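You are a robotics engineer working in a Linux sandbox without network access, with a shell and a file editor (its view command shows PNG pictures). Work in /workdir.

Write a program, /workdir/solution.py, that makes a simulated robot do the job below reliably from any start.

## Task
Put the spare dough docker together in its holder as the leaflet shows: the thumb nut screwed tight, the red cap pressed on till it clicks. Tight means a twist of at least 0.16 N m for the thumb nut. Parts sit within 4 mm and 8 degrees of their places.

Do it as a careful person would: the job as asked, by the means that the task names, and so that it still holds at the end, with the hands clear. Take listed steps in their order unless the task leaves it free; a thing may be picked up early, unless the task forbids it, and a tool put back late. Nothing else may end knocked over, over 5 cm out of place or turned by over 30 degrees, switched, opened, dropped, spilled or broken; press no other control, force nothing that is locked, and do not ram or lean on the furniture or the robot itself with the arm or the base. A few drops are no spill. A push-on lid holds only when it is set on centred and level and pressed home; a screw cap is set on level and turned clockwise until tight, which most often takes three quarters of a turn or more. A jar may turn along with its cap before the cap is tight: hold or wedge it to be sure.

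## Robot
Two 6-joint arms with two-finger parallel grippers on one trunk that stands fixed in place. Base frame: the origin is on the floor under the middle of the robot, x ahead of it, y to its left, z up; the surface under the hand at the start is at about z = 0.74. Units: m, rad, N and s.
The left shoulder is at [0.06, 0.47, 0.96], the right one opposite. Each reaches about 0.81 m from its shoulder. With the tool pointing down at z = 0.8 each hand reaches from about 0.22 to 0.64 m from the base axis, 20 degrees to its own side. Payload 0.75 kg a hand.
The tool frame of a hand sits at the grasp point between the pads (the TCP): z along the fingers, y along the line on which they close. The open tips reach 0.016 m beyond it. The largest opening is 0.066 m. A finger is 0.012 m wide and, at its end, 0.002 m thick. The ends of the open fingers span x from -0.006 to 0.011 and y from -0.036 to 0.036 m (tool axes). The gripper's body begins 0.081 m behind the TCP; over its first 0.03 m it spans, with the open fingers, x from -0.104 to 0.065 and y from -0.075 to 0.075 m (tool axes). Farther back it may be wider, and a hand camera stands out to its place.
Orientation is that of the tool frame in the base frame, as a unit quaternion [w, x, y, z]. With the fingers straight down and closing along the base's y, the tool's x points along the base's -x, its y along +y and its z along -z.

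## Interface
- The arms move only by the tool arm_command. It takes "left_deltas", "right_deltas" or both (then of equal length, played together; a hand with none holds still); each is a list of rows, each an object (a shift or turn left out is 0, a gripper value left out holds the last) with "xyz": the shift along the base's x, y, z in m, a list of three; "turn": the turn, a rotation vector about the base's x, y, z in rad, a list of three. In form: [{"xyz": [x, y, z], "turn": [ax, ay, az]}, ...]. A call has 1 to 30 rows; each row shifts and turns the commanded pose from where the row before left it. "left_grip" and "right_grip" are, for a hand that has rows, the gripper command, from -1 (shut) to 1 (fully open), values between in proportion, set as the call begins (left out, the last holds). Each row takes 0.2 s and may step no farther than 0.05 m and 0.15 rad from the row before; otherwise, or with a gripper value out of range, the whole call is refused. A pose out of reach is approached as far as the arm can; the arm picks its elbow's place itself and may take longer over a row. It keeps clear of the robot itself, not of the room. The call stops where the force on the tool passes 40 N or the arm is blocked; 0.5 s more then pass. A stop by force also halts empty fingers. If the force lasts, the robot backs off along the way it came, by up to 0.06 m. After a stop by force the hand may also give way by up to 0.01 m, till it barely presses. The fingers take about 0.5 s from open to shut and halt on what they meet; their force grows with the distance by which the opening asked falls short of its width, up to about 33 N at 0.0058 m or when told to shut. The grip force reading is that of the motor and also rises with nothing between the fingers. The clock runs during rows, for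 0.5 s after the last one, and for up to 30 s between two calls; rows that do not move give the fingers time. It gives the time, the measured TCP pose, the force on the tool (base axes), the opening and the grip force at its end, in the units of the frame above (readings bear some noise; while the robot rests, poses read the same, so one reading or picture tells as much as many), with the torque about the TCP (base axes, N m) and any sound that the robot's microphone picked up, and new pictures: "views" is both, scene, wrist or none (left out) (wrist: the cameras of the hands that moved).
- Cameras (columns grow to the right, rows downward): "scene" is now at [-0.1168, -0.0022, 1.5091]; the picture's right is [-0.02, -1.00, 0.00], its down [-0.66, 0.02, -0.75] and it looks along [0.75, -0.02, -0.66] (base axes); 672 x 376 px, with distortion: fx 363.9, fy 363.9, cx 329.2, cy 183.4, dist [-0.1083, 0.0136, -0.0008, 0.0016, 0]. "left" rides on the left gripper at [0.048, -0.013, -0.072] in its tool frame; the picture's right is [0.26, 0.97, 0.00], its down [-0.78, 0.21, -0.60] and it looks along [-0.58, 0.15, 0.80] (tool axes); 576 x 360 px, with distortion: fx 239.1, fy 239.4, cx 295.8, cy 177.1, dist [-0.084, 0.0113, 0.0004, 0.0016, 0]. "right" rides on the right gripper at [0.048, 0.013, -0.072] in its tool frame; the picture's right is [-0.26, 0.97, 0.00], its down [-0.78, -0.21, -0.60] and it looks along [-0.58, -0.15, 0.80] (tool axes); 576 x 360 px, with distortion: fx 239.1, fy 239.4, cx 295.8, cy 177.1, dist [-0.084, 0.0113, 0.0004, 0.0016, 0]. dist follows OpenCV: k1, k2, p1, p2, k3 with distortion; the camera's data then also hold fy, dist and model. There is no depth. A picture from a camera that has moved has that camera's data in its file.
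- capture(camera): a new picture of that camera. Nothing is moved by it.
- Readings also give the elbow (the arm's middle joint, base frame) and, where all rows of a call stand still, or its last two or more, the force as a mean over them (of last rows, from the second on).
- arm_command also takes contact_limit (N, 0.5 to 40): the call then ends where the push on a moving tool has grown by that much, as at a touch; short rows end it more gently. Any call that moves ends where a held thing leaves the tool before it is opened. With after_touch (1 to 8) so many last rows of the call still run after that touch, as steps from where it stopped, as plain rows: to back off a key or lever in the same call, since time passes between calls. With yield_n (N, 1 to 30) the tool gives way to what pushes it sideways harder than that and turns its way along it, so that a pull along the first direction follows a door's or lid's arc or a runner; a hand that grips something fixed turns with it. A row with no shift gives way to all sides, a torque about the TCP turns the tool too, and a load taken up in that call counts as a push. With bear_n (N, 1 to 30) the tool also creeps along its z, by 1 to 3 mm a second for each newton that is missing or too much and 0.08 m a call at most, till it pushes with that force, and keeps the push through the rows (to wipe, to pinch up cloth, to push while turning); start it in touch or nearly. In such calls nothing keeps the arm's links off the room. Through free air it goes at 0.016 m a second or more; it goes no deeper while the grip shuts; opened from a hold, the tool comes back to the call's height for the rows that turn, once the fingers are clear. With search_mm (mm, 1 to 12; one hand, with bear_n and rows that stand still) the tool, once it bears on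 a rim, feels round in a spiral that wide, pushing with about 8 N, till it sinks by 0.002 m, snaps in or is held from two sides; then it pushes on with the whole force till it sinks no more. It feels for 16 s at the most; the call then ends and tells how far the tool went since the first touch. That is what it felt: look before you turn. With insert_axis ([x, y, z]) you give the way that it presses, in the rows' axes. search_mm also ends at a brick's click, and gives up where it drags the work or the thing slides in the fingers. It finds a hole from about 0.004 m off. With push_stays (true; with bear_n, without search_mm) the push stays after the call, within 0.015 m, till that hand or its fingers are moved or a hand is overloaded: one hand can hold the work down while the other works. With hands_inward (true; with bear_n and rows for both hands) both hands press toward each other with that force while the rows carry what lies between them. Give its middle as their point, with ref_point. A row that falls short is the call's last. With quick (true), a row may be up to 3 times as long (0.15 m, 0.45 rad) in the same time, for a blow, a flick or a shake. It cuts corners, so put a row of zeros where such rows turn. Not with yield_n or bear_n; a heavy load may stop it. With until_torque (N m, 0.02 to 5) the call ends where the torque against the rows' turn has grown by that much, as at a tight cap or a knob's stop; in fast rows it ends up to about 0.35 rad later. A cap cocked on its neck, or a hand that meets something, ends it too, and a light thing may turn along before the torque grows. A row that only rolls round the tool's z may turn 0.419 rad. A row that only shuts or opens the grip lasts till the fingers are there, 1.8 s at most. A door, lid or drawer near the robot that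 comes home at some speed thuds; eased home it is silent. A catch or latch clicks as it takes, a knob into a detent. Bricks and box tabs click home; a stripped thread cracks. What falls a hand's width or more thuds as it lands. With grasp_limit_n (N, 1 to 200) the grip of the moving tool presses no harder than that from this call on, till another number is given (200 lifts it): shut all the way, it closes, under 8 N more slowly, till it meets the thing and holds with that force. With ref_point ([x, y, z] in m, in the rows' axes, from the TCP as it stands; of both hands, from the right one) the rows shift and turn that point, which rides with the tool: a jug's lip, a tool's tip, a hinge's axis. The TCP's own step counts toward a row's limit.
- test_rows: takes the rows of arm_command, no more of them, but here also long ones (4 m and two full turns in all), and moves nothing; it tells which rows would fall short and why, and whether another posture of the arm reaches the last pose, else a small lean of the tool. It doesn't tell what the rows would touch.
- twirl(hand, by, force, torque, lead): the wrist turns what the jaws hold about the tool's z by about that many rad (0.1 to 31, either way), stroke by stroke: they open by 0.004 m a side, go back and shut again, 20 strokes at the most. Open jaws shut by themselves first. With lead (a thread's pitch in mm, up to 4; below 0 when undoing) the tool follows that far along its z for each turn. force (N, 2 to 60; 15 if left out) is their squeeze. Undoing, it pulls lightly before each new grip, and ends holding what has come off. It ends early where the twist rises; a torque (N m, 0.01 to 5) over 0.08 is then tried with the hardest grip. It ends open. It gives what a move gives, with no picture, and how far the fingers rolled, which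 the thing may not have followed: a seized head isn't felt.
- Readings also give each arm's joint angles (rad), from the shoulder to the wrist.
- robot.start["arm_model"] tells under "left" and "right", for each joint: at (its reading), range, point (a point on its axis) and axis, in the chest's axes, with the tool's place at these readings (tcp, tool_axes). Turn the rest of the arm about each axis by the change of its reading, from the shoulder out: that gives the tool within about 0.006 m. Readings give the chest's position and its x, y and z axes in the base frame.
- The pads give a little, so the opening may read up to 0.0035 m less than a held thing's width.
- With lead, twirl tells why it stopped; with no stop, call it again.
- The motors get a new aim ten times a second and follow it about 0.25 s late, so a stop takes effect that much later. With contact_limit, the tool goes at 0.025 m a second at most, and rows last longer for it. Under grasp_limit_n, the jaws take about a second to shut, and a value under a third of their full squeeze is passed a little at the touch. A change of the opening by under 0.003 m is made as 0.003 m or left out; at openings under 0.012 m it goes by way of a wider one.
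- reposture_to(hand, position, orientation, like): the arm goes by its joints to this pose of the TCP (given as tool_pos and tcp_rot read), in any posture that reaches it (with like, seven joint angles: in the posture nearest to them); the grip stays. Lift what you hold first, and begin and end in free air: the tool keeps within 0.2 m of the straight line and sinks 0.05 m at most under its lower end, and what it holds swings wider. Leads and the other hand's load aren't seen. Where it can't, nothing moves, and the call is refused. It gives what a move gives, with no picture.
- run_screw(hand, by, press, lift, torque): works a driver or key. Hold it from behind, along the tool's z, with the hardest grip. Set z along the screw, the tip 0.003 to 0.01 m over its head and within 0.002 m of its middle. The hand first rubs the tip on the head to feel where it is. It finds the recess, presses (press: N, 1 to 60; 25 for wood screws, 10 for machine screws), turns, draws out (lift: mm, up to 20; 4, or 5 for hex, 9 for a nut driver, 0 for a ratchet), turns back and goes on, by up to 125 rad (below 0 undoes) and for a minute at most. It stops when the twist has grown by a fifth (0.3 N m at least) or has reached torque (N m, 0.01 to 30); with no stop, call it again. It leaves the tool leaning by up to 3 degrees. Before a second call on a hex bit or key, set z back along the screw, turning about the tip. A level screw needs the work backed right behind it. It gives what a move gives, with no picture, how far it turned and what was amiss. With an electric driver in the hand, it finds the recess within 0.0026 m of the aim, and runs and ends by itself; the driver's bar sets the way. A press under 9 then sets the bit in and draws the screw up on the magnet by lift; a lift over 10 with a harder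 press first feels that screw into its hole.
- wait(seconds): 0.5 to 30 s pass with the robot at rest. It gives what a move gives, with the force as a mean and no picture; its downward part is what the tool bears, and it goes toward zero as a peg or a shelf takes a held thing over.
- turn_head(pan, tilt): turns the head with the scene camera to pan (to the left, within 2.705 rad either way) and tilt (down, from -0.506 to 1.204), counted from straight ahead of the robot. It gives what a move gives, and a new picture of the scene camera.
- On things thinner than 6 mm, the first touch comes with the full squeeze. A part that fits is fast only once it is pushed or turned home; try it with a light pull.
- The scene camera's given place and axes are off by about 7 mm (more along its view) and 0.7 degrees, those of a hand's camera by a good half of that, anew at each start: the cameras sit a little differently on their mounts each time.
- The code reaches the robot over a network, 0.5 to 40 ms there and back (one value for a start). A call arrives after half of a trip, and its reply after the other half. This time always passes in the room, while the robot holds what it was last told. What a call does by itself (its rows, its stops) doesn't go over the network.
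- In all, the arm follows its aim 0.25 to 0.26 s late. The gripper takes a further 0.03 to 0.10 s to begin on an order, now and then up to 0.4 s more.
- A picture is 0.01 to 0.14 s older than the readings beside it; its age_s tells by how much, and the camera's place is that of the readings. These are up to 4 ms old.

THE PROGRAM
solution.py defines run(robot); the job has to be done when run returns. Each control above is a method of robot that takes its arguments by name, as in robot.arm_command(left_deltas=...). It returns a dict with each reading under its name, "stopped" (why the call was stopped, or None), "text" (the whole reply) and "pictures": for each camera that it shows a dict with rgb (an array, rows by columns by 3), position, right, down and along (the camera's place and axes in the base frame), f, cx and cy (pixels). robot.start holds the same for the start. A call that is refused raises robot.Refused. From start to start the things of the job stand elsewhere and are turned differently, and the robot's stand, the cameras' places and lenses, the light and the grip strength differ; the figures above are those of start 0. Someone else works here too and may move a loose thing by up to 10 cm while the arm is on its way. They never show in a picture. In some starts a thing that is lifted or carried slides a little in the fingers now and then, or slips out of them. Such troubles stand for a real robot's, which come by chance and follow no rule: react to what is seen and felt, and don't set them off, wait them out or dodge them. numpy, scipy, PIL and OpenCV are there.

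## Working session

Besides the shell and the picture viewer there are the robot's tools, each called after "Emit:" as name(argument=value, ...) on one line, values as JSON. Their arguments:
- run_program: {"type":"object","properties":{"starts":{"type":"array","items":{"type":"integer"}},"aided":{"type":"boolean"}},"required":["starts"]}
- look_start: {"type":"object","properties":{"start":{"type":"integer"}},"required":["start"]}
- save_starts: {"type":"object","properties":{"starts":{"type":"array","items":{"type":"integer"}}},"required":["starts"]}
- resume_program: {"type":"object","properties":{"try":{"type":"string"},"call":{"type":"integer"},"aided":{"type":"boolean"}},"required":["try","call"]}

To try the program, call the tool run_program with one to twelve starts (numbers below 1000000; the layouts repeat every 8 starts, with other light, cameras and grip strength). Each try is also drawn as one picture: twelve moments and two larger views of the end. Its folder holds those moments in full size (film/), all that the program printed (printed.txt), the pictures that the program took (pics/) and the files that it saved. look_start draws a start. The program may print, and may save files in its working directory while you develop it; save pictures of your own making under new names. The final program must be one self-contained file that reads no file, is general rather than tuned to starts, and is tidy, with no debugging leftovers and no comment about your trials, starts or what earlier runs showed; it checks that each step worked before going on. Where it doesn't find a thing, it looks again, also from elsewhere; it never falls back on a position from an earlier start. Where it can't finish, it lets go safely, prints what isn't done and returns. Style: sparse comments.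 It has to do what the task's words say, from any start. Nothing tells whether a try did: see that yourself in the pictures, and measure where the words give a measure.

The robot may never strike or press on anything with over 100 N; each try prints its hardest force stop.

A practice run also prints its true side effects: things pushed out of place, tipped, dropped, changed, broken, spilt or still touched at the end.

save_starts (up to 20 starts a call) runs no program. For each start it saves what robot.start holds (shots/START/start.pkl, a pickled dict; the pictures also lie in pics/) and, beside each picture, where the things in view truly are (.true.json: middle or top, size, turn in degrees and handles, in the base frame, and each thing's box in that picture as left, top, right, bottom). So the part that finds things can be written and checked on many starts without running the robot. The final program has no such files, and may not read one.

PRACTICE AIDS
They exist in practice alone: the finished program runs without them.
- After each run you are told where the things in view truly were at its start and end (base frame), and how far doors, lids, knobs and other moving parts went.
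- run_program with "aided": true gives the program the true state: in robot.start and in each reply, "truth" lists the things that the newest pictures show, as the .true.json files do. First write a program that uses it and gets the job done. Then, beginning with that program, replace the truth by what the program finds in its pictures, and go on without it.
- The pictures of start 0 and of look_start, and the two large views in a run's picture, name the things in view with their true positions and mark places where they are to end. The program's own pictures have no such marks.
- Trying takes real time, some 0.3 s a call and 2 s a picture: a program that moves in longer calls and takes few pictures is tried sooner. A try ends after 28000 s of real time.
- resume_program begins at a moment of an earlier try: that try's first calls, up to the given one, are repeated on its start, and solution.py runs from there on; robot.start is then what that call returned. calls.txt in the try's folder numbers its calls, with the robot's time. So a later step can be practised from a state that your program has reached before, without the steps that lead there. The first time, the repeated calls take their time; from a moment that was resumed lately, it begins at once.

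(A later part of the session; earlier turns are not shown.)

```bash
cd /workdir; cat src/30_survey.py
```

```text
def adjust(chains, marks, sightings, scatter):
    """Moves the calibrations and the marks till they explain the sightings; gives the misses in pixels.

    sightings[view] lists (mark, pixel); a mark is an index into marks or a point in tool axes.
    """
    spread = np.repeat([.02, .05, .007, .007], 3)
    first = 12 * len(chains)
    size = first + 2 * len(marks)

    def misses(view, shift=0):
        view.relocate()
        points = [view.tcp + view.tool @ m if np.ndim(m) else marks[m] + shift for m, _ in sightings[view]]
        return (view.project(points) - [pixel for _, pixel in sightings[view]]).ravel()

    views = [view for view in sightings if sightings[view]]
    for _ in range(3):
        rows = [np.diag(np.r_[np.ones(first), np.full(size - first, .05)])]
        wanted = [-c.errors / spread for c in chains] + [np.zeros(size - first)]
        for view in views:
            miss, errors = misses(view), view.chain.errors
            slopes = np.zeros((len(miss), size))
            for k in range(12):
                errors[k] += 1e-5
                slopes[:, 12 * chains.index(view.chain) + k] = (misses(view) - miss) * 1e5 * spread[k]
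                errors[k] -= 1e-5
            columns = first + 2 * np.repeat([0 if np.ndim(m) else m for m, _ in sightings[view]], 2)
            for k in range(2):
                slopes[np.arange(len(miss)), columns + k] = (misses(view, np.eye(3)[k] * 1e-5) - miss) * 100
            weight = np.repeat((scatter ** 2 + (miss.reshape(-1, 2) ** 2).sum(1) / 4) ** -.5, 2)
            rows.append(slopes * weight[:, None])
            wanted.append(-miss * weight)
        step = np.linalg.lstsq(np.vstack(rows), np.concatenate(wanted), rcond=None)[0]
        for k, chain in enumerate(chains):
            chain.errors += step[12 * k:12 * k + 12] * spread
        marks[:, :2] += step[first:].reshape(-1, 2) * 1e-3
    return {view: norm(misses(view).reshape(-1, 2), axis=1) if sightings[view] else np.zeros(0) for view in sightings}


def sight_fingers(view):
    sightings = []
    for side in (-1, 1):
        points, tangents = fingertip(side, view.opening)
        corner = CORNER + [0, side * view.opening / 2, 0]
        shift, quality = fit_edges([view], lambda x, _: (view.tcp + (points + x) @ view.tool.T, tangents @ view.tool.T),
                                   np.zeros(3), [.004, .004, 1e-5], (8, 5, 3, 2, 1))
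        if quality > .6:
            sightings.append((corner, view.project(view.tcp + view.tool @ (corner + shift))))
    return sightings


def calibrate(chains, views, parts):
    """Finds the joint zeros and camera mounts from wrist views of the parts; tells whether that held."""
    kinds, marks = np.array([p.kind for p in parts]), np.array([p.place for p in parts])
    blobs = {view: find_blobs(view) for view in views}
    for gate in (45, 30, 20, 12, 8, 5, 3):
        sightings = {view: [] for view in views}
        for view in views:
            for blob in blobs[view]:
                apart = norm(view.project(marks) - blob.pixel, axis=1) + 1e3 * (kinds != blob.kind)
                if apart.min() < gate:
                    sightings[view].append((apart.argmin(), blob.pixel))
        for view in adjust(chains, marks, sightings, gate / 6):
            view.relocate()
    for _ in range(2):
        sightings = {view: sight_fingers(view) for view in views}
        for view in views:
            for i, (kind, mark) in enumerate(zip(kinds, marks)):
                if view.shows(view.project(mark), 12) and norm(mark - view.place) < .5:
                    place, quality = fit_lying([view], kind, mark)
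                    if quality > .72:
                        sightings[view].append((i, view.project(place)))
        misses = adjust(chains, marks, sightings, .15)
    good = [sum((misses[view] < 1).sum() - 2 for view in views if view.chain is chain) for chain in chains]
    return min(good) >= 15


def register(scene, parts):
    """Corrects the place and axes of the scene camera from parts whose places are known."""
    pairs = [(min((p.place for p in parts if p.kind == blob.kind), key=lambda m: norm(m - blob.place)), blob.pixel)
             for blob in find_blobs(scene) if any(p.kind == blob.kind for p in parts)]
    marks, pixels = (np.array(column) for column in zip(*pairs))
    place, axes = scene.place, scene.axes

    def misses(x):
        scene.place, scene.axes = place + x[:3] * .02, turn(x[3:] * .02) @ axes
        return np.r_[(scene.project(marks) - pixels).ravel(), x / 2]

    misses(least_squares(misses, np.zeros(6), loss='soft_l1').x)


def spike_phase(views, centre):
    """The bearing of one spike of a level wheel."""
    angles, total = deg(np.arange(0, 360, 3)), 0
    ring = np.array([heading(angle) for angle in angles])
    for view in views:
        pixels = view.project(centre + .023 * ring)
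        weight = np.clip(ring @ unit((view.place - centre) * [1, 1, 0]) + .6, 0, 1) * view.shows(pixels)
        tone = view.sample(view.rgb, pixels)[:, 0]
        total += (weight * (tone - tone.mean()) * np.exp(12j * angles)).sum() / norm(view.place - centre)
    return np.angle(total) / 12


def take_stock(views):
    """The parts that lie flat on the table in these views."""
    groups = []
    for blob in (blob for view in views for blob in find_blobs(view)):
        group = next((g for g in groups if g[0].kind == blob.kind and norm(g[0].place - blob.place) < .012), None)
        if group is None:
            groups.append(group := [])
        group.append(blob)
    parts = []
    for group in sorted(groups, key=lambda g: -len(g) * (.4 if g[0].kind in ('wheel', 'bush') else 1)):
        kind, guess = group[0].kind, np.median([blob.place for blob in group], 0)
        if any(norm(p.place - guess) < .8 * (SHAPES[kind].extent + SHAPES[p.kind].extent) for p in parts):
            continue
        fits = {view: fit_lying([view], kind, guess) for view in views if view.shows(view.project(guess))}
        good = [view for view in fits if fits[view][1] > .47]
        if min(len(good), len(group)) >= min(2, len(views)):
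            place = np.median([fits[view][0] for view in good], 0)
            parts.append(Part(kind, place, spike_phase(good, place) if kind == 'wheel' else 0))
    return parts


def tally(views, colours, points):
    """For each colour, in how many views each point shows it."""
    counts = np.zeros((len(colours), len(points)))
    for view in views:
        pixels, masks = view.project(points), view.masks()
        shown = view.shows(pixels)
        columns, rows = pixels[shown].round().astype(int).T
        counts[:, shown] += [masks[colour][rows, columns] for colour in colours]
    return counts


def find_holder(views):
    """The axle's top and the direction of the handle from it, or None."""
    xs, ys = np.arange(.2, .9, .002), np.arange(-.5, .5, .002)
    cells = grid(xs, ys, [PLATE_TOP])
    wood, table = tally(views, ('wood', 'table'), cells)
    plate = (wood > 1 + 1.5 * table).reshape(len(xs), -1).astype(np.uint8)
    for operation, size in ((cv2.MORPH_CLOSE, 5), (cv2.MORPH_OPEN, 15)):
        plate = cv2.morphologyEx(plate, operation, np.ones((size, size), np.uint8))
    count, labels = cv2.connectedComponents(plate)
    for label in range(1, count):
        middle, sides, angle = cv2.minAreaRect(cells[labels.ravel() == label, :2].astype(np.float32))
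        if abs(max(sides) - .22) > .025 or abs(min(sides) - .09) > .02:
            continue
        along = heading(deg(angle + 90 * (sides[1] > sides[0])))
        reaches = np.linspace(-.1, .1, 40)
        red = tally(views, ('cap',), np.r_[middle, HANDLE_LEVEL] + reaches[:, None] * along)[0]
        x, _ = fit_edges(views, lambda x, _: plate_outline(np.r_[x[:2], PLATE_TOP], x[2]),
                         [*middle, bearing(along * np.sign(red @ reaches))], [.004, .004, .03])
        return np.r_[x[:2], AXLE_TOP] - .0755 * heading(x[2]), heading(x[2])
    return None


def fit_axle(views, guess, length):
    """The axle's top near guess, and how well it fits."""
    steps = np.arange(-.008, .008, .0006)
    shifts = grid(steps, steps, [0])
    votes = sum(edge_votes(view, *axle_outline(guess, view.place, length), shifts) for view in views)
    return fit_edges(views, lambda x, view: axle_outline(x, view.place, length), guess + shifts[votes.argmax()],
                     [.002] * 3, (2, 1.2, .8, .8))


def fit_near(views, kind, guess, slack, rise=.0012):
    """The centre of a level part near guess, and how well it fits."""
    steps = np.arange(-slack, slack, .0008)
    shifts = grid(steps, steps, np.arange(-rise, rise + 1e-4, .0012))
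    votes = sum(edge_votes(view, *outline(kind, guess, UP, view.place), shifts, 1.5) for view in views)
    return fit_edges(views, lambda x, view: outline(kind, x, UP, view.place), guess + shifts[votes.argmax()],
                     [.002] * 3, (2, 1.2, .8, .8))


def fit_held(views, hold):
    """How the part really sits between the fingers, and how well that fits."""
    def model(x, view):
        return outline(hold.kind, view.tcp + view.tool @ x[:3], view.tool @ attitude(0, x[3])[2], view.place)

    def seen(x, view, reference):
        points, tangents = model(x, view)
        return points[reference[view]], tangents[reference[view]]

    def unhidden(x):
        return {view: ~behind_fingers(view, model(x, view)[0]) for view in views}

    steps = np.arange(-.006, .0061, .0006)
    shifts, options = grid(steps, [0], steps), []
    for lean in deg(np.arange(-20, 21, 4)):
        x = np.r_[hold.centre, hold.tilt + lean]
        votes = np.mean([edge_votes(view, *seen(x, view, unhidden(x)), shifts @ view.tool.T) for view in views], 0)
        votes -= 8 * norm(shifts, axis=1) + .15 * abs(lean)
        options.append((votes.max(), x + np.r_[shifts[votes.argmax()], 0]))
    start = max(options, key=lambda option: option[0])[1]
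    visible = unhidden(start)
    x, quality = fit_edges(views, lambda x, view: seen(x, view, visible), start, [.001, .00015, .001, .04], (2, 1.2, .8, .8))
    return Hold(hold.kind, x[:3], x[3]), quality


def vacated(views, part):
    """Whether the views show bare table where the part lay."""
    points = part.place + [heading(angle) * SHAPES[part.kind].radius * .6 for angle in range(6)]
    shown = sum(view.shows(view.project(points)).sum() for view in views)
    return tally(views, ('table',), points).sum() > .7 * shown
```

```bash
cd /workdir; cat src/40_arm.py src/50_plan.py
```

```text
class Link:
    """The robot and its newest readings."""

    def __init__(self, robot):
        self.robot, self.reply, self.clicked = robot, robot.start, False

    def call(self, name, **arguments):
        self.reply = getattr(self.robot, name)(**arguments)
        self.clicked |= any(sound in str(self.reply.get('heard')) for sound in ('snap', 'click'))
        return self.reply

    def picture(self, camera):
        return self.robot.capture(camera=camera)['pictures'][camera]


class Arm:
    """Moves one arm in joint space, allowing for the play and sag of its joints."""
    STIFFNESS = np.array([200, 300, 200, 60, 100, 30])

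    def __init__(self, link, side):
        self.link, self.side, self.chain = link, side, Chain(link.reply, side)
        self.outward = np.sign(self.chain.shoulder[1])
        self.resync()

    def resync(self):
        self.command, self.command_pose = self.q, self.chain.read_pose(self.link.reply)

    def reading(self, name):
        return np.array(self.link.reply[f'{self.side}_{name}'])

    @property
    def q(self):
        return self.chain.read_joints(self.link.reply)

    @property
    def axes(self):
        return self.chain.true(self.q)[1]

    def point(self, at=CORNER, q=None):
        p, R, _ = self.chain.true(self.q if q is None else q)
        return p + R @ at

    def radial(self, place):
        return bearing(place - self.chain.shoulder)

    def reach(self, place):
        return norm((place - self.chain.shoulder)[:2])

    def solve(self, place, R=None, at=CORNER, near=None):
        """Joints that bring the tool's point at to place, with the wrist unflipped or as in near; else None."""
        R = attitude(self.radial(place), TILT) if R is None else R
        waist = self.radial(place) * np.sign(self.chain.axes[0, 2])
        seeds = [near] if near is not None else [np.array([waist, .5, 1.4, 0, pitch, 0]) for pitch in (.6, -.6)]
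        found = [self.chain.inverse(place - R @ at, R, seed) for seed in seeds]
        return min((q for q in found if q is not None), key=lambda q: abs(q[3]), default=None)

    def need(self, *arguments, **options):
        q = self.solve(*arguments, **options)
        if q is None:
            raise Setback(f'the {self.side} arm cannot reach there')
        return q

    def lead(self, goal, q, boost=0):
        """The command that brings the joints from q to goal and leaves the others in the middle of their play."""
        falling = np.array([2.5, 10 + 45 * self.reach(self.point(q=goal)), 14, 3, 7, 3]) / 1e3
        rising = np.array([-2.5, 4, -3, -3, -3, -3]) / 1e3
        moving = goal - np.where(goal > q, rising, falling) + boost * np.sign(goal - q)
        return np.where(abs(goal - q) > 2e-4, moving, q - (falling + rising) / 2)

    def send(self, commands, step=.02, pace=.07, wait=0, opening=None):
        """Plays joint commands as rows; gives why it stopped, or None."""
        rows, options = [{}] * wait, {}
        for goal in commands:
            p, R, _ = self.chain.forward(goal)
            way, angle = norm(p - self.command_pose[0]), norm(rotvec(R @ self.command_pose[1].T))
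            count = int(max(way / step, angle / .14, abs(goal - self.command).max() / pace)) + 1
            for q in np.linspace(self.command, goal, count + 1)[1:]:
                (p, R, _), (old_p, old_R) = self.chain.forward(q), self.command_pose
                # The robot rounds each row, so round here and carry the remainder.
                shift, twist = (p - old_p).round(4), deg(np.degrees(rotvec(R @ old_R.T)).round(2))
                rows.append({'xyz': shift.tolist(), 'turn': twist.tolist()})
                self.command_pose = old_p + shift, turn(twist) @ old_R
            self.command = goal
        rows.append({})
        if opening is not None:
            options[f'{self.side}_grip'] = float(np.clip(opening / .033 - 1, -1, 1))
        for first in range(0, len(rows), 30):
            reply = self.link.call('arm_command', **{f'{self.side}_deltas': rows[first:first + 30]}, **options)
            if reply['stopped'] or 'now the measured' in reply['text']:
                self.resync()
                return reply['stopped'] or 'fell short'
        return None

    def go(self, *path, **options):
        stop = self.send([self.lead(b, a) for a, b in zip((self.q,) + path, path)], **options)
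        if stop and stop != 'fell short':
            raise Setback(f'the {self.side} arm stopped: {stop}')

    def travel(self, goal):
        """A long move through free air."""
        command = np.clip(self.lead(goal, self.q), *self.chain.limits.T)
        p, R, _ = self.chain.forward(command)
        try:
            reply = self.link.call('reposture_to', hand=self.side, position=p.tolist(),
                                   orientation=np.roll(Rotation.from_matrix(R).as_quat(), 1).tolist(),
                                   like=np.insert(command, 2, 0).tolist())
        except self.link.robot.Refused:
            return self.go(goal)
        self.command, self.command_pose = command, (p, R)
        if reply['stopped']:
            self.resync()
            raise Setback(f"the {self.side} arm stopped: {reply['stopped']}")

    def grip(self, opening):
        self.send([], wait=2, opening=opening)

    def holds(self, kind):
        return -.005 < self.reading('grip_width') - 2 * SHAPES[kind].radius < .002

    def look(self):
        return View(self.link.picture(self.side), self.chain, self.link.reply)

    def swung(self, q, shift):
        """The joints q with the hand taken sideways, to the left, by the waist."""
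        return q + np.eye(6)[0] * shift / self.reach(self.point(q=q)) * np.sign(self.chain.axes[0, 2])

    def motion(self, at):
        """How the tool's point moves and the tool turns with each joint."""
        _, R, J = self.chain.true(self.q)
        return J[:3] + np.cross(J[3:].T, R @ at).T, J[3:]

    def trim(self, goal, at, tolerance, rounds):
        """Sets the point where sinking by the shoulder will take it to goal; gives the miss that is left."""
        boost, across = np.zeros(6), turn(-self.radial(goal) * UP)[:2]
        for left in range(rounds, -1, -1):
            q, place, (moves, turns) = self.q, self.point(at), self.motion(at)
            landing = across @ (np.eye(3) - np.outer(moves[:, 1], UP) / moves[2, 1])
            miss = landing @ (goal - place)
            wrong = abs(miss) > tolerance
            if not wrong.any() or not left:
                return miss
            wrist = turns[:, 3:]
            pitch = np.r_[0, 0, 0, wrist.T @ np.linalg.solve(wrist @ wrist.T + 1e-3 * np.eye(3), across[1])]
            levers = np.array([pitch, np.eye(6)[0]])[wrong].T
            change = levers @ np.linalg.solve((landing @ moves @ levers)[wrong], miss[wrong])
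            self.send([self.lead(q + change, q, boost)])
            stuck = (self.q - q) * np.sign(change) < abs(change) / 3
            boost = (boost + [7e-4, 0, 0, 1e-3, 2e-3, 1e-3]) * stuck

    def sink(self, depth, at=CORNER):
        """Lowers the point with the shoulder alone, which keeps its place over the goal."""
        q = self.q
        if self.send([self.lead(q - np.eye(6)[1] * depth / self.motion(at)[0][2, 1], q)], step=.03):
            raise Setback(f'the {self.side} arm stopped on its way down')

    def bear(self, force, at):
        """Changes the command so that the point presses straight down with this force."""
        lacking = self.reading('contact_force') - force * UP
        return self.send([self.command + lacking @ self.motion(at)[0] / self.STIFFNESS], step=.006)

    def twist(self, at):
        """The torque on the tool about the upright through its point."""
        return (self.reading('ft_torque') - np.cross(self.axes @ at, self.reading('contact_force')))[2]

    def relax(self):
        self.send([self.lead(self.q, self.q)])


def hand_points(opening):
    """Points over the gripper, in tool axes, and the room that each should keep."""
    fingers = [[x, side * (opening / 2 + y), CORNER[2] - back]
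               for back in (0, .005, .012, .022, .035, .06, .085) for side in (-1, 1)
               for x in np.linspace(CORNER[0] + .2 * back, CORNER[0] - .01 - .35 * min(back, .06), 3)
               for y in (0, min(.0015 + .445 * back, .028))]
    rail = grid([-.035, 0, .035], np.linspace(-.075, .075, 7), [-.081, -.11])
    cameras = np.vstack([grid([-.104, -.07], [-.028, 0, .028], [-.081, -.12]), grid([.062], [-.022, .022], [-.075, -.095])])
    wrist = grid([-.035, .035], [-.035, .035], [-.14, -.17, -.2, -.23])
    points = np.vstack([fingers, rail, cameras, wrist])
    return points, np.minimum(.002 + .12 * (CORNER[2] - points[:, 2]), .012)


class Room:
    """What stands on the table."""
    # From and to along the handle, half width and top of the plate, the block, the cheeks with the handle.
    HOLDER = np.array([[-.035, .186, .045, PLATE_TOP], [-.014, .072, .017, TABLE + .026], [.042, .195, .017, TABLE + .112]])

    def __init__(self, tip, along, parts):
        self.tip, self.along, self.parts = tip, along, parts

    def distances(self, points, but):
        x, y, _ = ((points - self.tip) @ turn(bearing(self.along) * UP)).T
        z = points[:, 2]
        gaps = [np.array([np.maximum(near - x, x - far), abs(y) - half, z - top]) for near, far, half, top in self.HOLDER]
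        posts = [(self.tip, SHAPES['wheel'].extent, AXLE_TOP)]
        posts += [(p.place, SHAPES[p.kind].extent, TABLE + SHAPES[p.kind].height) for p in self.parts if p is not but]
        gaps += [np.array([norm((points - place)[:, :2], axis=1) - radius, z - top]) for place, radius, top in posts]
        return np.min([norm(np.maximum(gap, 0), axis=0) + np.minimum(gap.max(0), 0) for gap in gaps], 0)

    def clearance(self, arm, postures, opening, but=None):
        """The least room that the gripper has to spare in these postures."""
        points, margins = hand_points(opening)
        poses = [arm.chain.true(q) for q in postures]
        return (self.distances(np.vstack([p + points @ R.T for p, R, _ in poses]), but) - np.tile(margins, len(poses))).min()


Pick = namedtuple('Pick', 'cost clearance arm part azimuth high looks')


def opening_for(kind):
    return 2 * SHAPES[kind].radius + (.008 if kind == 'wheel' else .013)


def grip_azimuth(part, wish):
    """The nearest direction of the fingers that suits the part: a wheel is gripped between its spikes."""
    return wish + wrap(part.phase + deg(15) - wish, deg(30)) * (part.kind == 'wheel')


def grip_place(part):
    return part.place - UP * (.001 if part.kind == 'wheel' else SHAPES[part.kind].height / 2 - .001)


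def over(arm, goal, height):
    """The place at that height from which sinking by the shoulder leads to goal."""
    return goal + height * (UP + heading(arm.radial(goal)) * (arm.chain.shoulder - goal)[2] / arm.reach(goal))


def plan_pick(room, arm, part, azimuth):
    """The postures for taking a part with the fingers pointing toward azimuth, or None."""
    R, goal = attitude(azimuth, TILT), grip_place(part)
    down = arm.solve(goal, R)
    if down is None:
        return None
    above = arm.solve(over(arm, goal, .013), R, near=down)
    look = arm.solve(goal + .035 * UP - .015 * heading(azimuth), R, near=down)
    high = arm.solve(np.r_[(goal - .02 * heading(azimuth))[:2], HIGH])
    if above is None or look is None or high is None:
        return None
    yaw, opening = wrap(azimuth - arm.radial(goal)), opening_for(part.kind)
    options = []
    for shift in (.04 * arm.outward, -.04 * arm.outward):
        aside = arm.swung(look, shift)
        path = [down, above, look, *np.linspace(aside, high, 5), *np.linspace(look, high, 5)]
        options.append((min(room.clearance(arm, path, opening, part), .004), aside))
    clearance, aside = max(options, key=lambda option: option[0])
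    straight_wrist = max(0, .2 - min(abs(down[4]), abs(look[4]))) + (down[4] * look[4] < 0)
    stretched = max(0, .45 - down[2])
    cost = yaw ** 2 + 3 * straight_wrist + stretched + (.004 - clearance) * (30 if clearance > 0 else 300)
    return Pick(cost, clearance, arm, part, azimuth, high, (aside, look))


def best_pick(room, arms, parts):
    """The easiest way to take one of the parts, or None."""
    plans = []
    for part in parts:
        for arm in arms:
            middle, step = grip_azimuth(part, arm.radial(part.place)), 30 if part.kind == 'wheel' else 15
            if arm.reach(part.place) < .76:
                plans += [plan_pick(room, arm, part, middle + deg(yaw)) for yaw in range(-60, 61, step)]
    return min((plan for plan in plans if plan and plan.clearance > -.004), key=lambda plan: plan.cost, default=None)
```

```bash
cd /workdir; cat src/60_job.py; cat dev/harness.py; cat build.py
```

```text
class Job:
    # Where the left hand looks at the table from (x, y, z, azimuth, tilt); the right hand mirrors it.
    TOUR = [(.30, .30, .99, 0, 15), (.30, .08, .99, 0, 15), (.45, .14, .99, 0, 20), (.50, .40, .99, -80, 20),
            (.46, .16, 1., -60, 25), (.38, .02, 1., -50, 30), (.36, .22, 1.08, -30, 5)]

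    def __init__(self, robot):
        self.link = Link(robot)
        self.arms = [Arm(self.link, side) for side in ('left', 'right')]
        self.done = self.tours = 0
        self.room = self.tip = self.scene = self.hold = self.pick = None
        self.unchecked = False  # whether the part in hand may have got onto the axle unseen

    def park(self, arm):
        arm.travel(arm.need(np.array([.42, .4 * arm.outward, HIGH])))

    def tour(self):
        """Pictures of the table from both hands, from slightly other places each time."""
        views, shift = [], .03 * heading(2.4 * self.tours) * (self.tours > 0)
        self.tours += 1
        for arm in self.arms:
            self.arm = arm
            arm.grip(.066)
            for x, y, z, azimuth, tilt in self.TOUR:
                R = attitude(deg(azimuth) * arm.outward, deg(tilt))
                q = arm.solve((shift + [x, y, z]) * [1, arm.outward, 1], R, np.zeros(3))
                if q is not None:
                    arm.travel(q)
                    views.append(arm.look())
            self.park(arm)
        return views

    def overview(self):
        self.scene.rgb = self.link.picture('scene')['rgb']
        return [self.scene]

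    def survey(self):
        for arm in self.arms:
            arm.chain.errors[:] = 0
            self.park(arm)
        self.scene = View(self.link.call('turn_head', pan=0, tilt=.85 + .04 * self.tours)['pictures']['scene'])
        views, rough = self.tour(), take_stock([self.scene])
        if len(rough) < 6 or not calibrate([arm.chain for arm in self.arms], views, rough):
            raise Setback('the hand cameras could not be matched to the table')
        holder = find_holder(views)
        if holder is None:
            raise Setback('the holder was not found')
        self.room, self.tip = Room(*holder, take_stock(views)), holder[0]
        register(self.scene, self.room.parts)
        dev.survey(self, views)  #DEV

    def refresh(self, views):
        """Forgets the parts that have gone from their places and adds those that are missing."""
        parts = [part for part in self.room.parts if not vacated(views, part)]
        for new in take_stock(views):
            wanted = ORDER[self.done:].count(new.kind) > sum(part.kind == new.kind for part in parts)
            if wanted and all(norm(new.place - part.place) > .012 for part in parts):
                parts.append(new)
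        self.room.parts = parts

    def choose(self, kind):
        """Plans to take a part of this kind, looking with the head and, if none is found, with the hands."""
        for look in (self.overview, self.tour):
            self.refresh(look())
            pick = best_pick(self.room, self.arms, [part for part in self.room.parts if part.kind == kind])
            dev.chosen(self, pick)  #DEV
            if pick:
                return pick
        raise Setback(f'no {kind} was found within reach')

    def fetch(self, kind):
        self.pick = pick = self.choose(kind)
        self.arm = arm = pick.arm
        arm.grip(opening_for(kind))
        arm.travel(pick.high)
        arm.travel(pick.looks[0])
        views = [arm.look()]
        arm.go(pick.looks[1])
        views.append(arm.look())
        self.room.parts = [other for other in self.room.parts if other is not pick.part]
        place, quality = fit_near(views, kind, pick.part.place, .008)
        ray, sunk = place - views[1].place, place[2] - pick.part.place[2]
        place = place - ray / ray[2] * (sunk - np.clip(sunk, -.0015, .0015))
        part = Part(kind, place, spike_phase(views, place) if kind == 'wheel' else 0)
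        dev.lying(self, views, part, quality)  #DEV
        if quality < .38:
            raise Setback(f'the {kind} is not where it was')
        self.grasp(part, grip_azimuth(part, pick.azimuth))
        arm.go(pick.looks[1])
        arm.travel(pick.high)

    def grasp(self, part, azimuth):
        arm, goal = self.arm, grip_place(part)
        arm.go(arm.need(over(arm, goal, .013), attitude(azimuth, TILT), near=arm.q))
        miss = arm.trim(goal, CORNER, .001, 6)
        for extra in (0, .001):
            if arm.point()[2] > goal[2] + .0008:
                arm.sink(arm.point()[2] - goal[2] + extra)
                dev.show(arm, 'sink', goal)  #DEV
        arm.relax()
        arm.grip(0)
        dev.show(arm, f'shut (trim {miss * 1e3})', goal)  #DEV
        if not arm.holds(part.kind):
            arm.grip(opening_for(part.kind))
            raise Setback(f'the {part.kind} could not be gripped')
        axes = arm.axes
        self.hold = Hold(part.kind, (part.place - arm.point(np.zeros(3))) @ axes * [1, 0, 1],
                         np.arctan2(-axes[2, 0], -axes[2, 2]))

    def check_grip(self):
        if not self.arm.holds(self.hold.kind):
            raise Setback(f'the {self.hold.kind} is not in the fingers')

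    def on_axle(self, level, yaw=0, near=None, place=None):
        """Joints that hold the part level and in line with the axle, its centre at this height."""
        place = np.r_[(self.tip if place is None else place)[:2], level]
        return self.arm.need(place, attitude(self.arm.radial(place) + yaw, self.hold.tilt), self.hold.centre, near)

    def two_views(self, q):
        views = []
        for shift in (.025, -.025):
            self.arm.go(self.arm.swung(q, shift * self.arm.outward))
            views.append(self.arm.look())
        return views

    def sight(self):
        """Measures the axle's top and the held part."""
        kind = self.hold.kind
        views = self.two_views(self.on_axle(self.tip[2] + SHAPES[kind].height / 2 + .018))
        self.check_grip()
        bare = AXLE_TOP - NUT_SEAT - SHAPES['nut'].height / 2 if kind == 'cap' else THREAD
        tip, quality = fit_axle(views, self.tip, bare)
        hold, fit = fit_held(views, self.hold)
        dev.sighted(self, views, tip, quality, hold, fit)  #DEV
        if quality < .4:
            raise Setback('the axle was not seen')
        self.tip = tip
        if fit < .3 or abs(hold.tilt - TILT) > deg(25):
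            raise Setback(f'the {kind} has slid in the fingers')
        self.hold = hold

    def enter(self, offset):
        """Lowers the part over the axle's top; tells whether it went on."""
        arm, at = self.arm, self.hold.centre
        touch = self.tip + UP * SHAPES[self.hold.kind].height / 2 + turn(arm.radial(self.tip) * UP) @ [*offset, 0]
        arm.go(self.on_axle(touch[2] + .009, place=touch))
        miss = arm.trim(touch, at, .0005, 8)
        dev.show(arm, f'above (trim {miss * 1e3})', touch, at)  #DEV
        for push in (.005, .007):
            arm.sink(arm.point(at)[2] - touch[2] + push, at)
            dev.show(arm, 'enter', touch, at)  #DEV
            if arm.point(at)[2] < touch[2] - .004:
                return True
        arm.sink(-.012, at)
        return False

    def thread(self):
        self.arm.travel(self.on_axle(HIGH))
        self.unchecked = True
        for offsets in ([(0, 0)] * 2, [(0, 0), (-.0012, 0), (.0012, 0)], [(0, .0012), (0, -.0012), (-.0025, 0)]):
            self.sight()
            if any(self.enter(offset) for offset in offsets):
                return
        raise Setback(f'the {self.hold.kind} does not go on the axle')

    def lower(self, level):
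        arm, at = self.arm, self.hold.centre
        level = max(level, AXLE_TOP - .1 / np.cos(self.hold.tilt))  # keeps the gripper's body off the axle
        while (now := arm.point(at)[2]) > level + .003:
            arm.go(*[self.on_axle(z) for z in np.linspace(now, max(level, now - .03), 4)[1:]], step=.008)
            dev.show(arm, 'lower', np.r_[self.tip[:2], level], at)  #DEV
            if arm.point(at)[2] > now - .001:
                break

    def withdraw(self):
        """Opens the fingers and takes them back from the axle; gives a view of it from there."""
        arm, back = self.arm, -heading(self.arm.radial(self.tip))
        arm.grip(.066 if self.hold.kind == 'wheel' else opening_for(self.hold.kind))
        if abs(self.yaw()) > .15:
            self.swing(arm.point(self.hold.centre)[2], 0)
        start, self.hold = arm.point(), None
        arm.go(arm.need(start + .008 * back + .008 * UP), arm.need(start + .05 * back + .03 * UP))
        view = arm.look()
        arm.go(arm.need(start + .07 * back + .06 * UP))
        arm.travel(arm.need(np.r_[(start + .07 * back)[:2], HIGH]))
        return view

    def seat(self, kind):
        """Where the next part comes to rest on the axle."""
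        stacked = COLLAR + .99 * sum(SHAPES[k].height for k in ORDER[:self.done]) + SHAPES[kind].height / 2
        return np.r_[self.tip[:2], {'nut': NUT_RESTS, 'cap': CAP_SEAT}.get(kind, stacked)]

    def locate(self, views, kind, guess, rise=.0012):
        """The centre of a part on the axle near guess, or None."""
        place, quality = fit_near(views, kind, guess, .004, rise)
        dev.seated(self, views, kind, place, quality, guess)  #DEV
        return place if quality > .58 and abs(place[2] - guess[2]) < rise + .002 else None

    def inspect(self, kind, guess, rise=.0012):
        """Looks with the nearer hand for a part on the axle."""
        self.arm = arm = min(self.arms, key=lambda arm: arm.reach(self.tip))
        eye = guess + .03 * UP - .045 * heading(arm.radial(self.tip))
        arm.grip(.066)
        above = arm.need(np.r_[eye[:2], HIGH])
        arm.travel(above)
        arm.travel(arm.need(eye))
        views = self.two_views(arm.need(eye))
        arm.travel(above)
        return self.locate(views, kind, guess, rise)

    def mount(self, kind):
        if self.unchecked:
            place = self.inspect(kind, self.seat(kind))
            self.unchecked = False
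            self.park(self.arm)
            if place is not None:
                return
        self.fetch(kind)
        self.thread()
        self.lower(self.seat(kind)[2] + .002)
        if self.locate([self.withdraw()], kind, self.seat(kind)) is None:
            raise Setback(f'the {kind} is not on its seat')
        self.park(self.arm)
        self.unchecked = False

    def yaw(self):
        return wrap(bearing(self.arm.axes[:, 2]) - self.arm.radial(self.tip))

    def swing(self, level, yaw, **options):
        """Takes the hand round the axle to this yaw; gives the twist that it then feels."""
        arm, path = self.arm, [self.arm.q]
        for angle in np.linspace(self.yaw(), yaw, int(abs(yaw - self.yaw()) / .13) + 2)[1:]:
            path.append(self.on_axle(level, angle, path[-1]))
        arm.go(*path[1:], pace=.4, **options)
        dev.show(arm, f'swing {np.degrees(yaw):.0f} twist {arm.twist(self.hold.centre):.2f}', np.r_[self.tip[:2], level], self.hold.centre)  #DEV
        return arm.twist(self.hold.centre)

    def screw(self, level):
        """Turns the nut clockwise, stroke by stroke; tells whether it has borne the tightening twist twice."""
        arm, stroke, wide, squeeze, borne = self.arm, deg(55), opening_for('nut'), .0048, 0
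        self.swing(level, stroke, opening=wide)
        idle = self.swing(level, 0)
        for _ in range(32):
            self.swing(level + .001, stroke, opening=wide, wait=1)
            # Aiming low keeps the frame down in its holder.
            low = arm.point(self.hold.centre)[2] - .007
            twist = self.swing(low, 0, opening=2 * SHAPES['nut'].radius - squeeze, wait=2) - idle
            self.check_grip()
            borne += twist > 1.5 * TIGHT
            if borne == 2:
                return True
            if TIGHT / 2 < twist <= 1.5 * TIGHT or level == NUT_SEAT and twist <= TIGHT / 2:
                squeeze += .0008
            self.swing(low, -stroke)
            level = max(NUT_SEAT, level - PITCH * stroke / np.pi)
        return False

    def tighten(self):
        place = self.inspect('nut', np.r_[self.tip[:2], (NUT_RESTS + NUT_SEAT) / 2], .006)
        if place is None:
            raise Setback('the nut was not seen on the axle')
        self.tip = np.r_[place[:2], self.tip[2]]
        self.hold = Hold('nut', CORNER + [-.001, 0, .006] @ attitude(0, TILT), TILT)
        self.arm.go(self.on_axle(place[2] + .03), self.on_axle(place[2]))
        tight = self.screw(place[2])
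        if self.locate([self.withdraw()], 'nut', np.r_[self.tip[:2], NUT_SEAT]) is None or not tight:
            raise Setback('the nut is not tight')
        self.park(self.arm)

    def press(self):
        """Presses the cap home with the flat underside of the shut fingers."""
        place = self.inspect('cap', self.seat('cap'), .0024)
        if place is None:
            raise Setback('the cap was not seen on the axle')
        arm, top, tilt = self.arm, place + UP * SHAPES['cap'].height / 2, deg(78.7)
        R, at = attitude(arm.radial(top), tilt), CORNER + [-.014, 0, 0] @ attitude(0, tilt)
        arm.grip(0)
        arm.travel(arm.need(np.r_[top[:2], HIGH], R, at))
        arm.go(arm.need(top + .01 * UP, R, at, arm.q))
        arm.trim(top, at, np.array([.006, .001]), 5)
        dev.show(arm, 'over', top, at)  #DEV
        arm.sink(arm.point(at)[2] - top[2] + .003, at)
        for force in range(8, 42, 4):
            dev.show(arm, f'press {force}', top, at)  #DEV
            if self.link.clicked or norm(arm.point(at) - top) > .01 or arm.bear(force, at):
                break
        dev.show(arm, 'pressed', top, at)  #DEV
        arm.relax()
        arm.go(arm.need(top + .04 * UP, R, at, arm.q))
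        if not self.link.clicked:
            raise Setback('the cap did not click')
        self.park(arm)

    def put_back(self):
        arm, pick = self.arm, self.pick
        arm.travel(pick.high)
        arm.travel(pick.looks[1])
        arm.go(arm.need(grip_place(pick.part) + .003 * UP, attitude(pick.azimuth, TILT), near=arm.q), step=.008)
        arm.grip(opening_for(pick.part.kind))
        self.room.parts.append(pick.part)
        self.hold = None
        arm.go(pick.looks[1])
        arm.travel(pick.high)

    def recover(self):
        """Takes the hand up and away, and lays down what it still holds."""
        arm = self.arm
        if self.hold:
            offset = arm.point(self.hold.centre) - self.tip
            if norm(offset[:2]) < .012 and offset[2] < SHAPES[self.hold.kind].height / 2 - .003:
                self.withdraw()
        start = arm.point()
        for q in (arm.solve(start + .025 * UP, arm.axes, near=arm.q), arm.solve(np.r_[start[:2], HIGH])):
            if q is not None and arm.point()[2] < HIGH - .02:
                arm.travel(q)
        if self.hold and arm.reading('grip_width') > .004:
            self.put_back()
        self.hold = None
        self.park(arm)

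    def persist(self, step, *arguments):
        """Does the step, starting it anew from a safe pose after each setback."""
        reason, failures = None, (Setback, self.link.robot.Refused)
        for attempt in range(6):
            try:
                if attempt:
                    self.recover()
                dev.checkpoint(self)  #DEV
                return step(*arguments)
            except failures as setback:
                print('SETBACK', setback)  #DEV
                reason = setback
        with suppress(*failures):
            self.recover()
        raise Trouble(reason)

    def work(self):
        if self.room is None:  #DEV
            self.persist(self.survey)
        for kind in ORDER[self.done:]:
            self.link.clicked = False
            self.persist(self.mount, kind)
            if kind in ('nut', 'cap'):
                self.persist(self.tighten if kind == 'nut' else self.press)
            self.done += 1


def run(robot):
    job = Job(robot)
    try:
        job.work()
    except Trouble as trouble:
        print(f"Stopped: {trouble}. Not done: {', '.join(ORDER[job.done:])}.")
    else:
        print('The docker is together: the nut is tight and the cap has clicked.')


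import pickle, os, re, io, time, traceback
np.set_printoptions(precision=1, suppress=True, linewidth=200)
SHORT = {'brass bush': 'bush', 'spiked wheel': 'wheel', 'wheel spacer': 'spacer', 'thumb nut': 'nut', 'axle cap': 'cap', 'docker frame': 'frame'}
T0 = time.time()
class Spy:
    def __init__(s, robot): s.r = robot; s.start = robot.start; s.Refused = robot.Refused; s.n = 0; s.log = []; s.truth = None
    def __getattr__(s, name):
        def call(**k):
            try: r = getattr(s.r, name)(**k)
            except s.Refused as e:
                print('   REFUSED', s.n, name, str(e)[:200]); raise
            s.n += 1; r['real'] = time.time()
            if r.get('truth'): s.truth = r['truth']
            ex = [l for l in r.get('text', '').split('\n') if not re.match(r'(clock|left_|right_|chest|head|left joints|right joints|pictures)', l)]
            if name != 'capture' and (ex or r.get('stopped')): print('   !', s.n, name, str(ex)[:300], r.get('stopped'))
            s.log.append((name, k, {a: b for a, b in r.items() if a not in ('pictures', 'truth')}))
            return r
        return call
def plain(x):
    if isinstance(x, View): return {**{k: v for k, v in x.__dict__.items() if k != 'chain'}, 'side': x.chain and x.chain.side}
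    if isinstance(x, tuple): return tuple(plain(i) for i in x)
    if isinstance(x, list): return [plain(i) for i in x]
    return x
class Dev:
    def __init__(s): s.rec = []; s.cps = {}; s.st = []
    def near(s, kind, p):
        T = [t for t in (s.spy.truth or []) if SHORT.get(t['name']) == kind]
        if not T: return ''
        t = min(T, key=lambda t: norm(np.array(t['centre']) - p))
        return f"T{(np.array(t['centre']) - p) * 1e3} yaw {t['yaw']} tilt {t['tilt']}"
    def survey(s, job, views):
        s.rec.append(('survey', plain(views), plain(job.scene)))
        print('stock', [sum(p.kind == k for p in job.room.parts) for k in SHAPES], 'tip', job.tip * 1e3, np.degrees(bearing(job.room.along)).round(1))
        for a in job.arms: print('  cal', np.degrees(a.chain.errors[:9]), a.chain.errors[9:] * 1e3)
    def chosen(s, job, pick):
        s.rec.append(('chosen', plain([job.scene]), plain(job.room.parts)))
        n = [sum(p.kind == k for p in job.room.parts) - ORDER[job.done:].count(k) for k in SHAPES]
        if any(n): print('  STOCK off', n)
    def lying(s, job, views, part, q):
        s.rec.append(('lying', plain(views), plain(part), q, plain(job.pick.part))); a = job.arm
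        print(f"  lying #{s.spy.n} {a.side} {part.place * 1e3} d{(part.place - job.pick.part.place) * 1e3} ph {np.degrees(wrap(part.phase - job.pick.part.phase, deg(30))):.1f} q {q:.2f} yaw {np.degrees(job.pick.azimuth - a.radial(part.place)):.0f} clr {job.pick.clearance * 1e3:.0f}", s.near(part.kind, part.place))
    def show(s, arm, msg, ref, at=CORNER):
        B = turn(-arm.radial(ref) * UP)
        s.st.append((arm.side, arm.q, arm.command, arm.reading('contact_force'), arm.reading('ft_torque')))
        print(f"    {msg} #{s.spy.n} r{time.time() - T0:.0f} {B @ (arm.point(at) - ref) * 1e3} e{((arm.q - arm.command) * 1e3).round().astype(int)} F{B @ arm.reading('contact_force')} Tz{arm.reading('ft_torque')[2]:.2f} w{arm.reading('grip_width') * 1e3:.1f}")
    def sighted(s, job, views, tip, q, hold, fit):
        s.rec.append(('sight', plain(views), tip, q, plain(hold), fit, plain(job.hold), job.tip)); a = job.arm; B = turn(-a.radial(tip) * UP)
        print(f"  sight #{s.spy.n} tip {tip * 1e3} d{B @ (tip - job.tip) * 1e3} q {q:.2f} hold {hold.centre * 1e3} {np.degrees(hold.tilt):.1f} d{attitude(0, TILT) @ (hold.centre - job.hold.centre) * 1e3} {np.degrees(hold.tilt - job.hold.tilt):.1f} q {fit:.2f}", s.near(hold.kind, a.point(hold.centre)))
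    def seated(s, job, view, kind, place, q, seat):
        s.rec.append(('seated', plain(view), kind, place, q, seat))
        print(f"  seated #{s.spy.n} {(place - seat) * 1e3} q {q:.2f}", s.near(kind, seat), '| frame', s.near('frame', job.room.tip + [.091, 0, -.086]))
    def checkpoint(s, job):
        if job.room is None: return
        print(f"== {job.done} {(ORDER + ['end'])[job.done]} call {s.spy.n} t {job.link.reply['clock']:.0f} real {time.time() - T0:.0f}")
        s.cps[s.spy.n] = pickle.loads(pickle.dumps(dict(unchecked=job.unchecked, done=job.done, tip=job.tip, room=(job.room.tip, job.room.along, plain(job.room.parts)), scene=plain(job.scene),
            arms=[(a.chain.errors, a.command, a.command_pose) for a in job.arms])))
dev = Dev()
def run(robot):
    dev.spy = spy = Spy(robot); start = robot.start
    if RESUME:
        old = pickle.load(open(f'/workdir/runs/{RESUME[0]}/dev.pkl', 'rb')); spy.start = start = old['start']; spy.n = RESUME[1]
    job = Job(spy)
    if RESUME:
        c = old['cps'][RESUME[1]]; job.link.reply = {**old['start'], **robot.start}; job.done, job.tip, job.unchecked, job.tours = c['done'], c['tip'], c.get('unchecked', False), 1
        job.room = Room(*c['room'][:2], [Part(*p) for p in c['room'][2]]); job.scene = View.__new__(View); job.scene.__dict__.update(c['scene'], chain=None)
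        for a, (e, cm, cp) in zip(job.arms, c['arms']): a.chain.errors[:] = e; a.command, a.command_pose = cm, cp
    t0 = time.time()
    end = 'DONE'
    try: (EXPERIMENT or Job.work)(job)
    except Exception as e: traceback.print_exc(); end = f'FAILED at {job.done}: {e!r}'
    finally:
        print(' ' * 2500 + '\n' + end, 'calls', spy.n, 'clock', job.link.reply['clock'], 'real', round(time.time() - t0))
        pickle.dump(dict(start=start, rec=dev.rec, cps=dev.cps, log=spy.log, st=dev.st), open('dev.pkl', 'wb'))
EXPERIMENT = RESUME = None
"""build.py final | dev [RUN CALL] [experiment.py]"""
import glob, sys, re
src = ''.join(open(f).read() for f in sorted(glob.glob('/workdir/src/*.py')))
a = sys.argv[1:]
if a[0] == 'final':
    src = ''.join(l for l in src.splitlines(True) if not l.rstrip().endswith('#DEV'))
else:
    src += open('/workdir/dev/harness.py').read()
    if len(a) > 2: src += f'RESUME = ({a[1]!r}, {int(a[2])})\n'
    if a[-1].endswith('.py'): src += open(a[-1]).read()
compile(src, 'solution.py', 'exec')
open('/workdir/solution.py', 'w').write(src)
```

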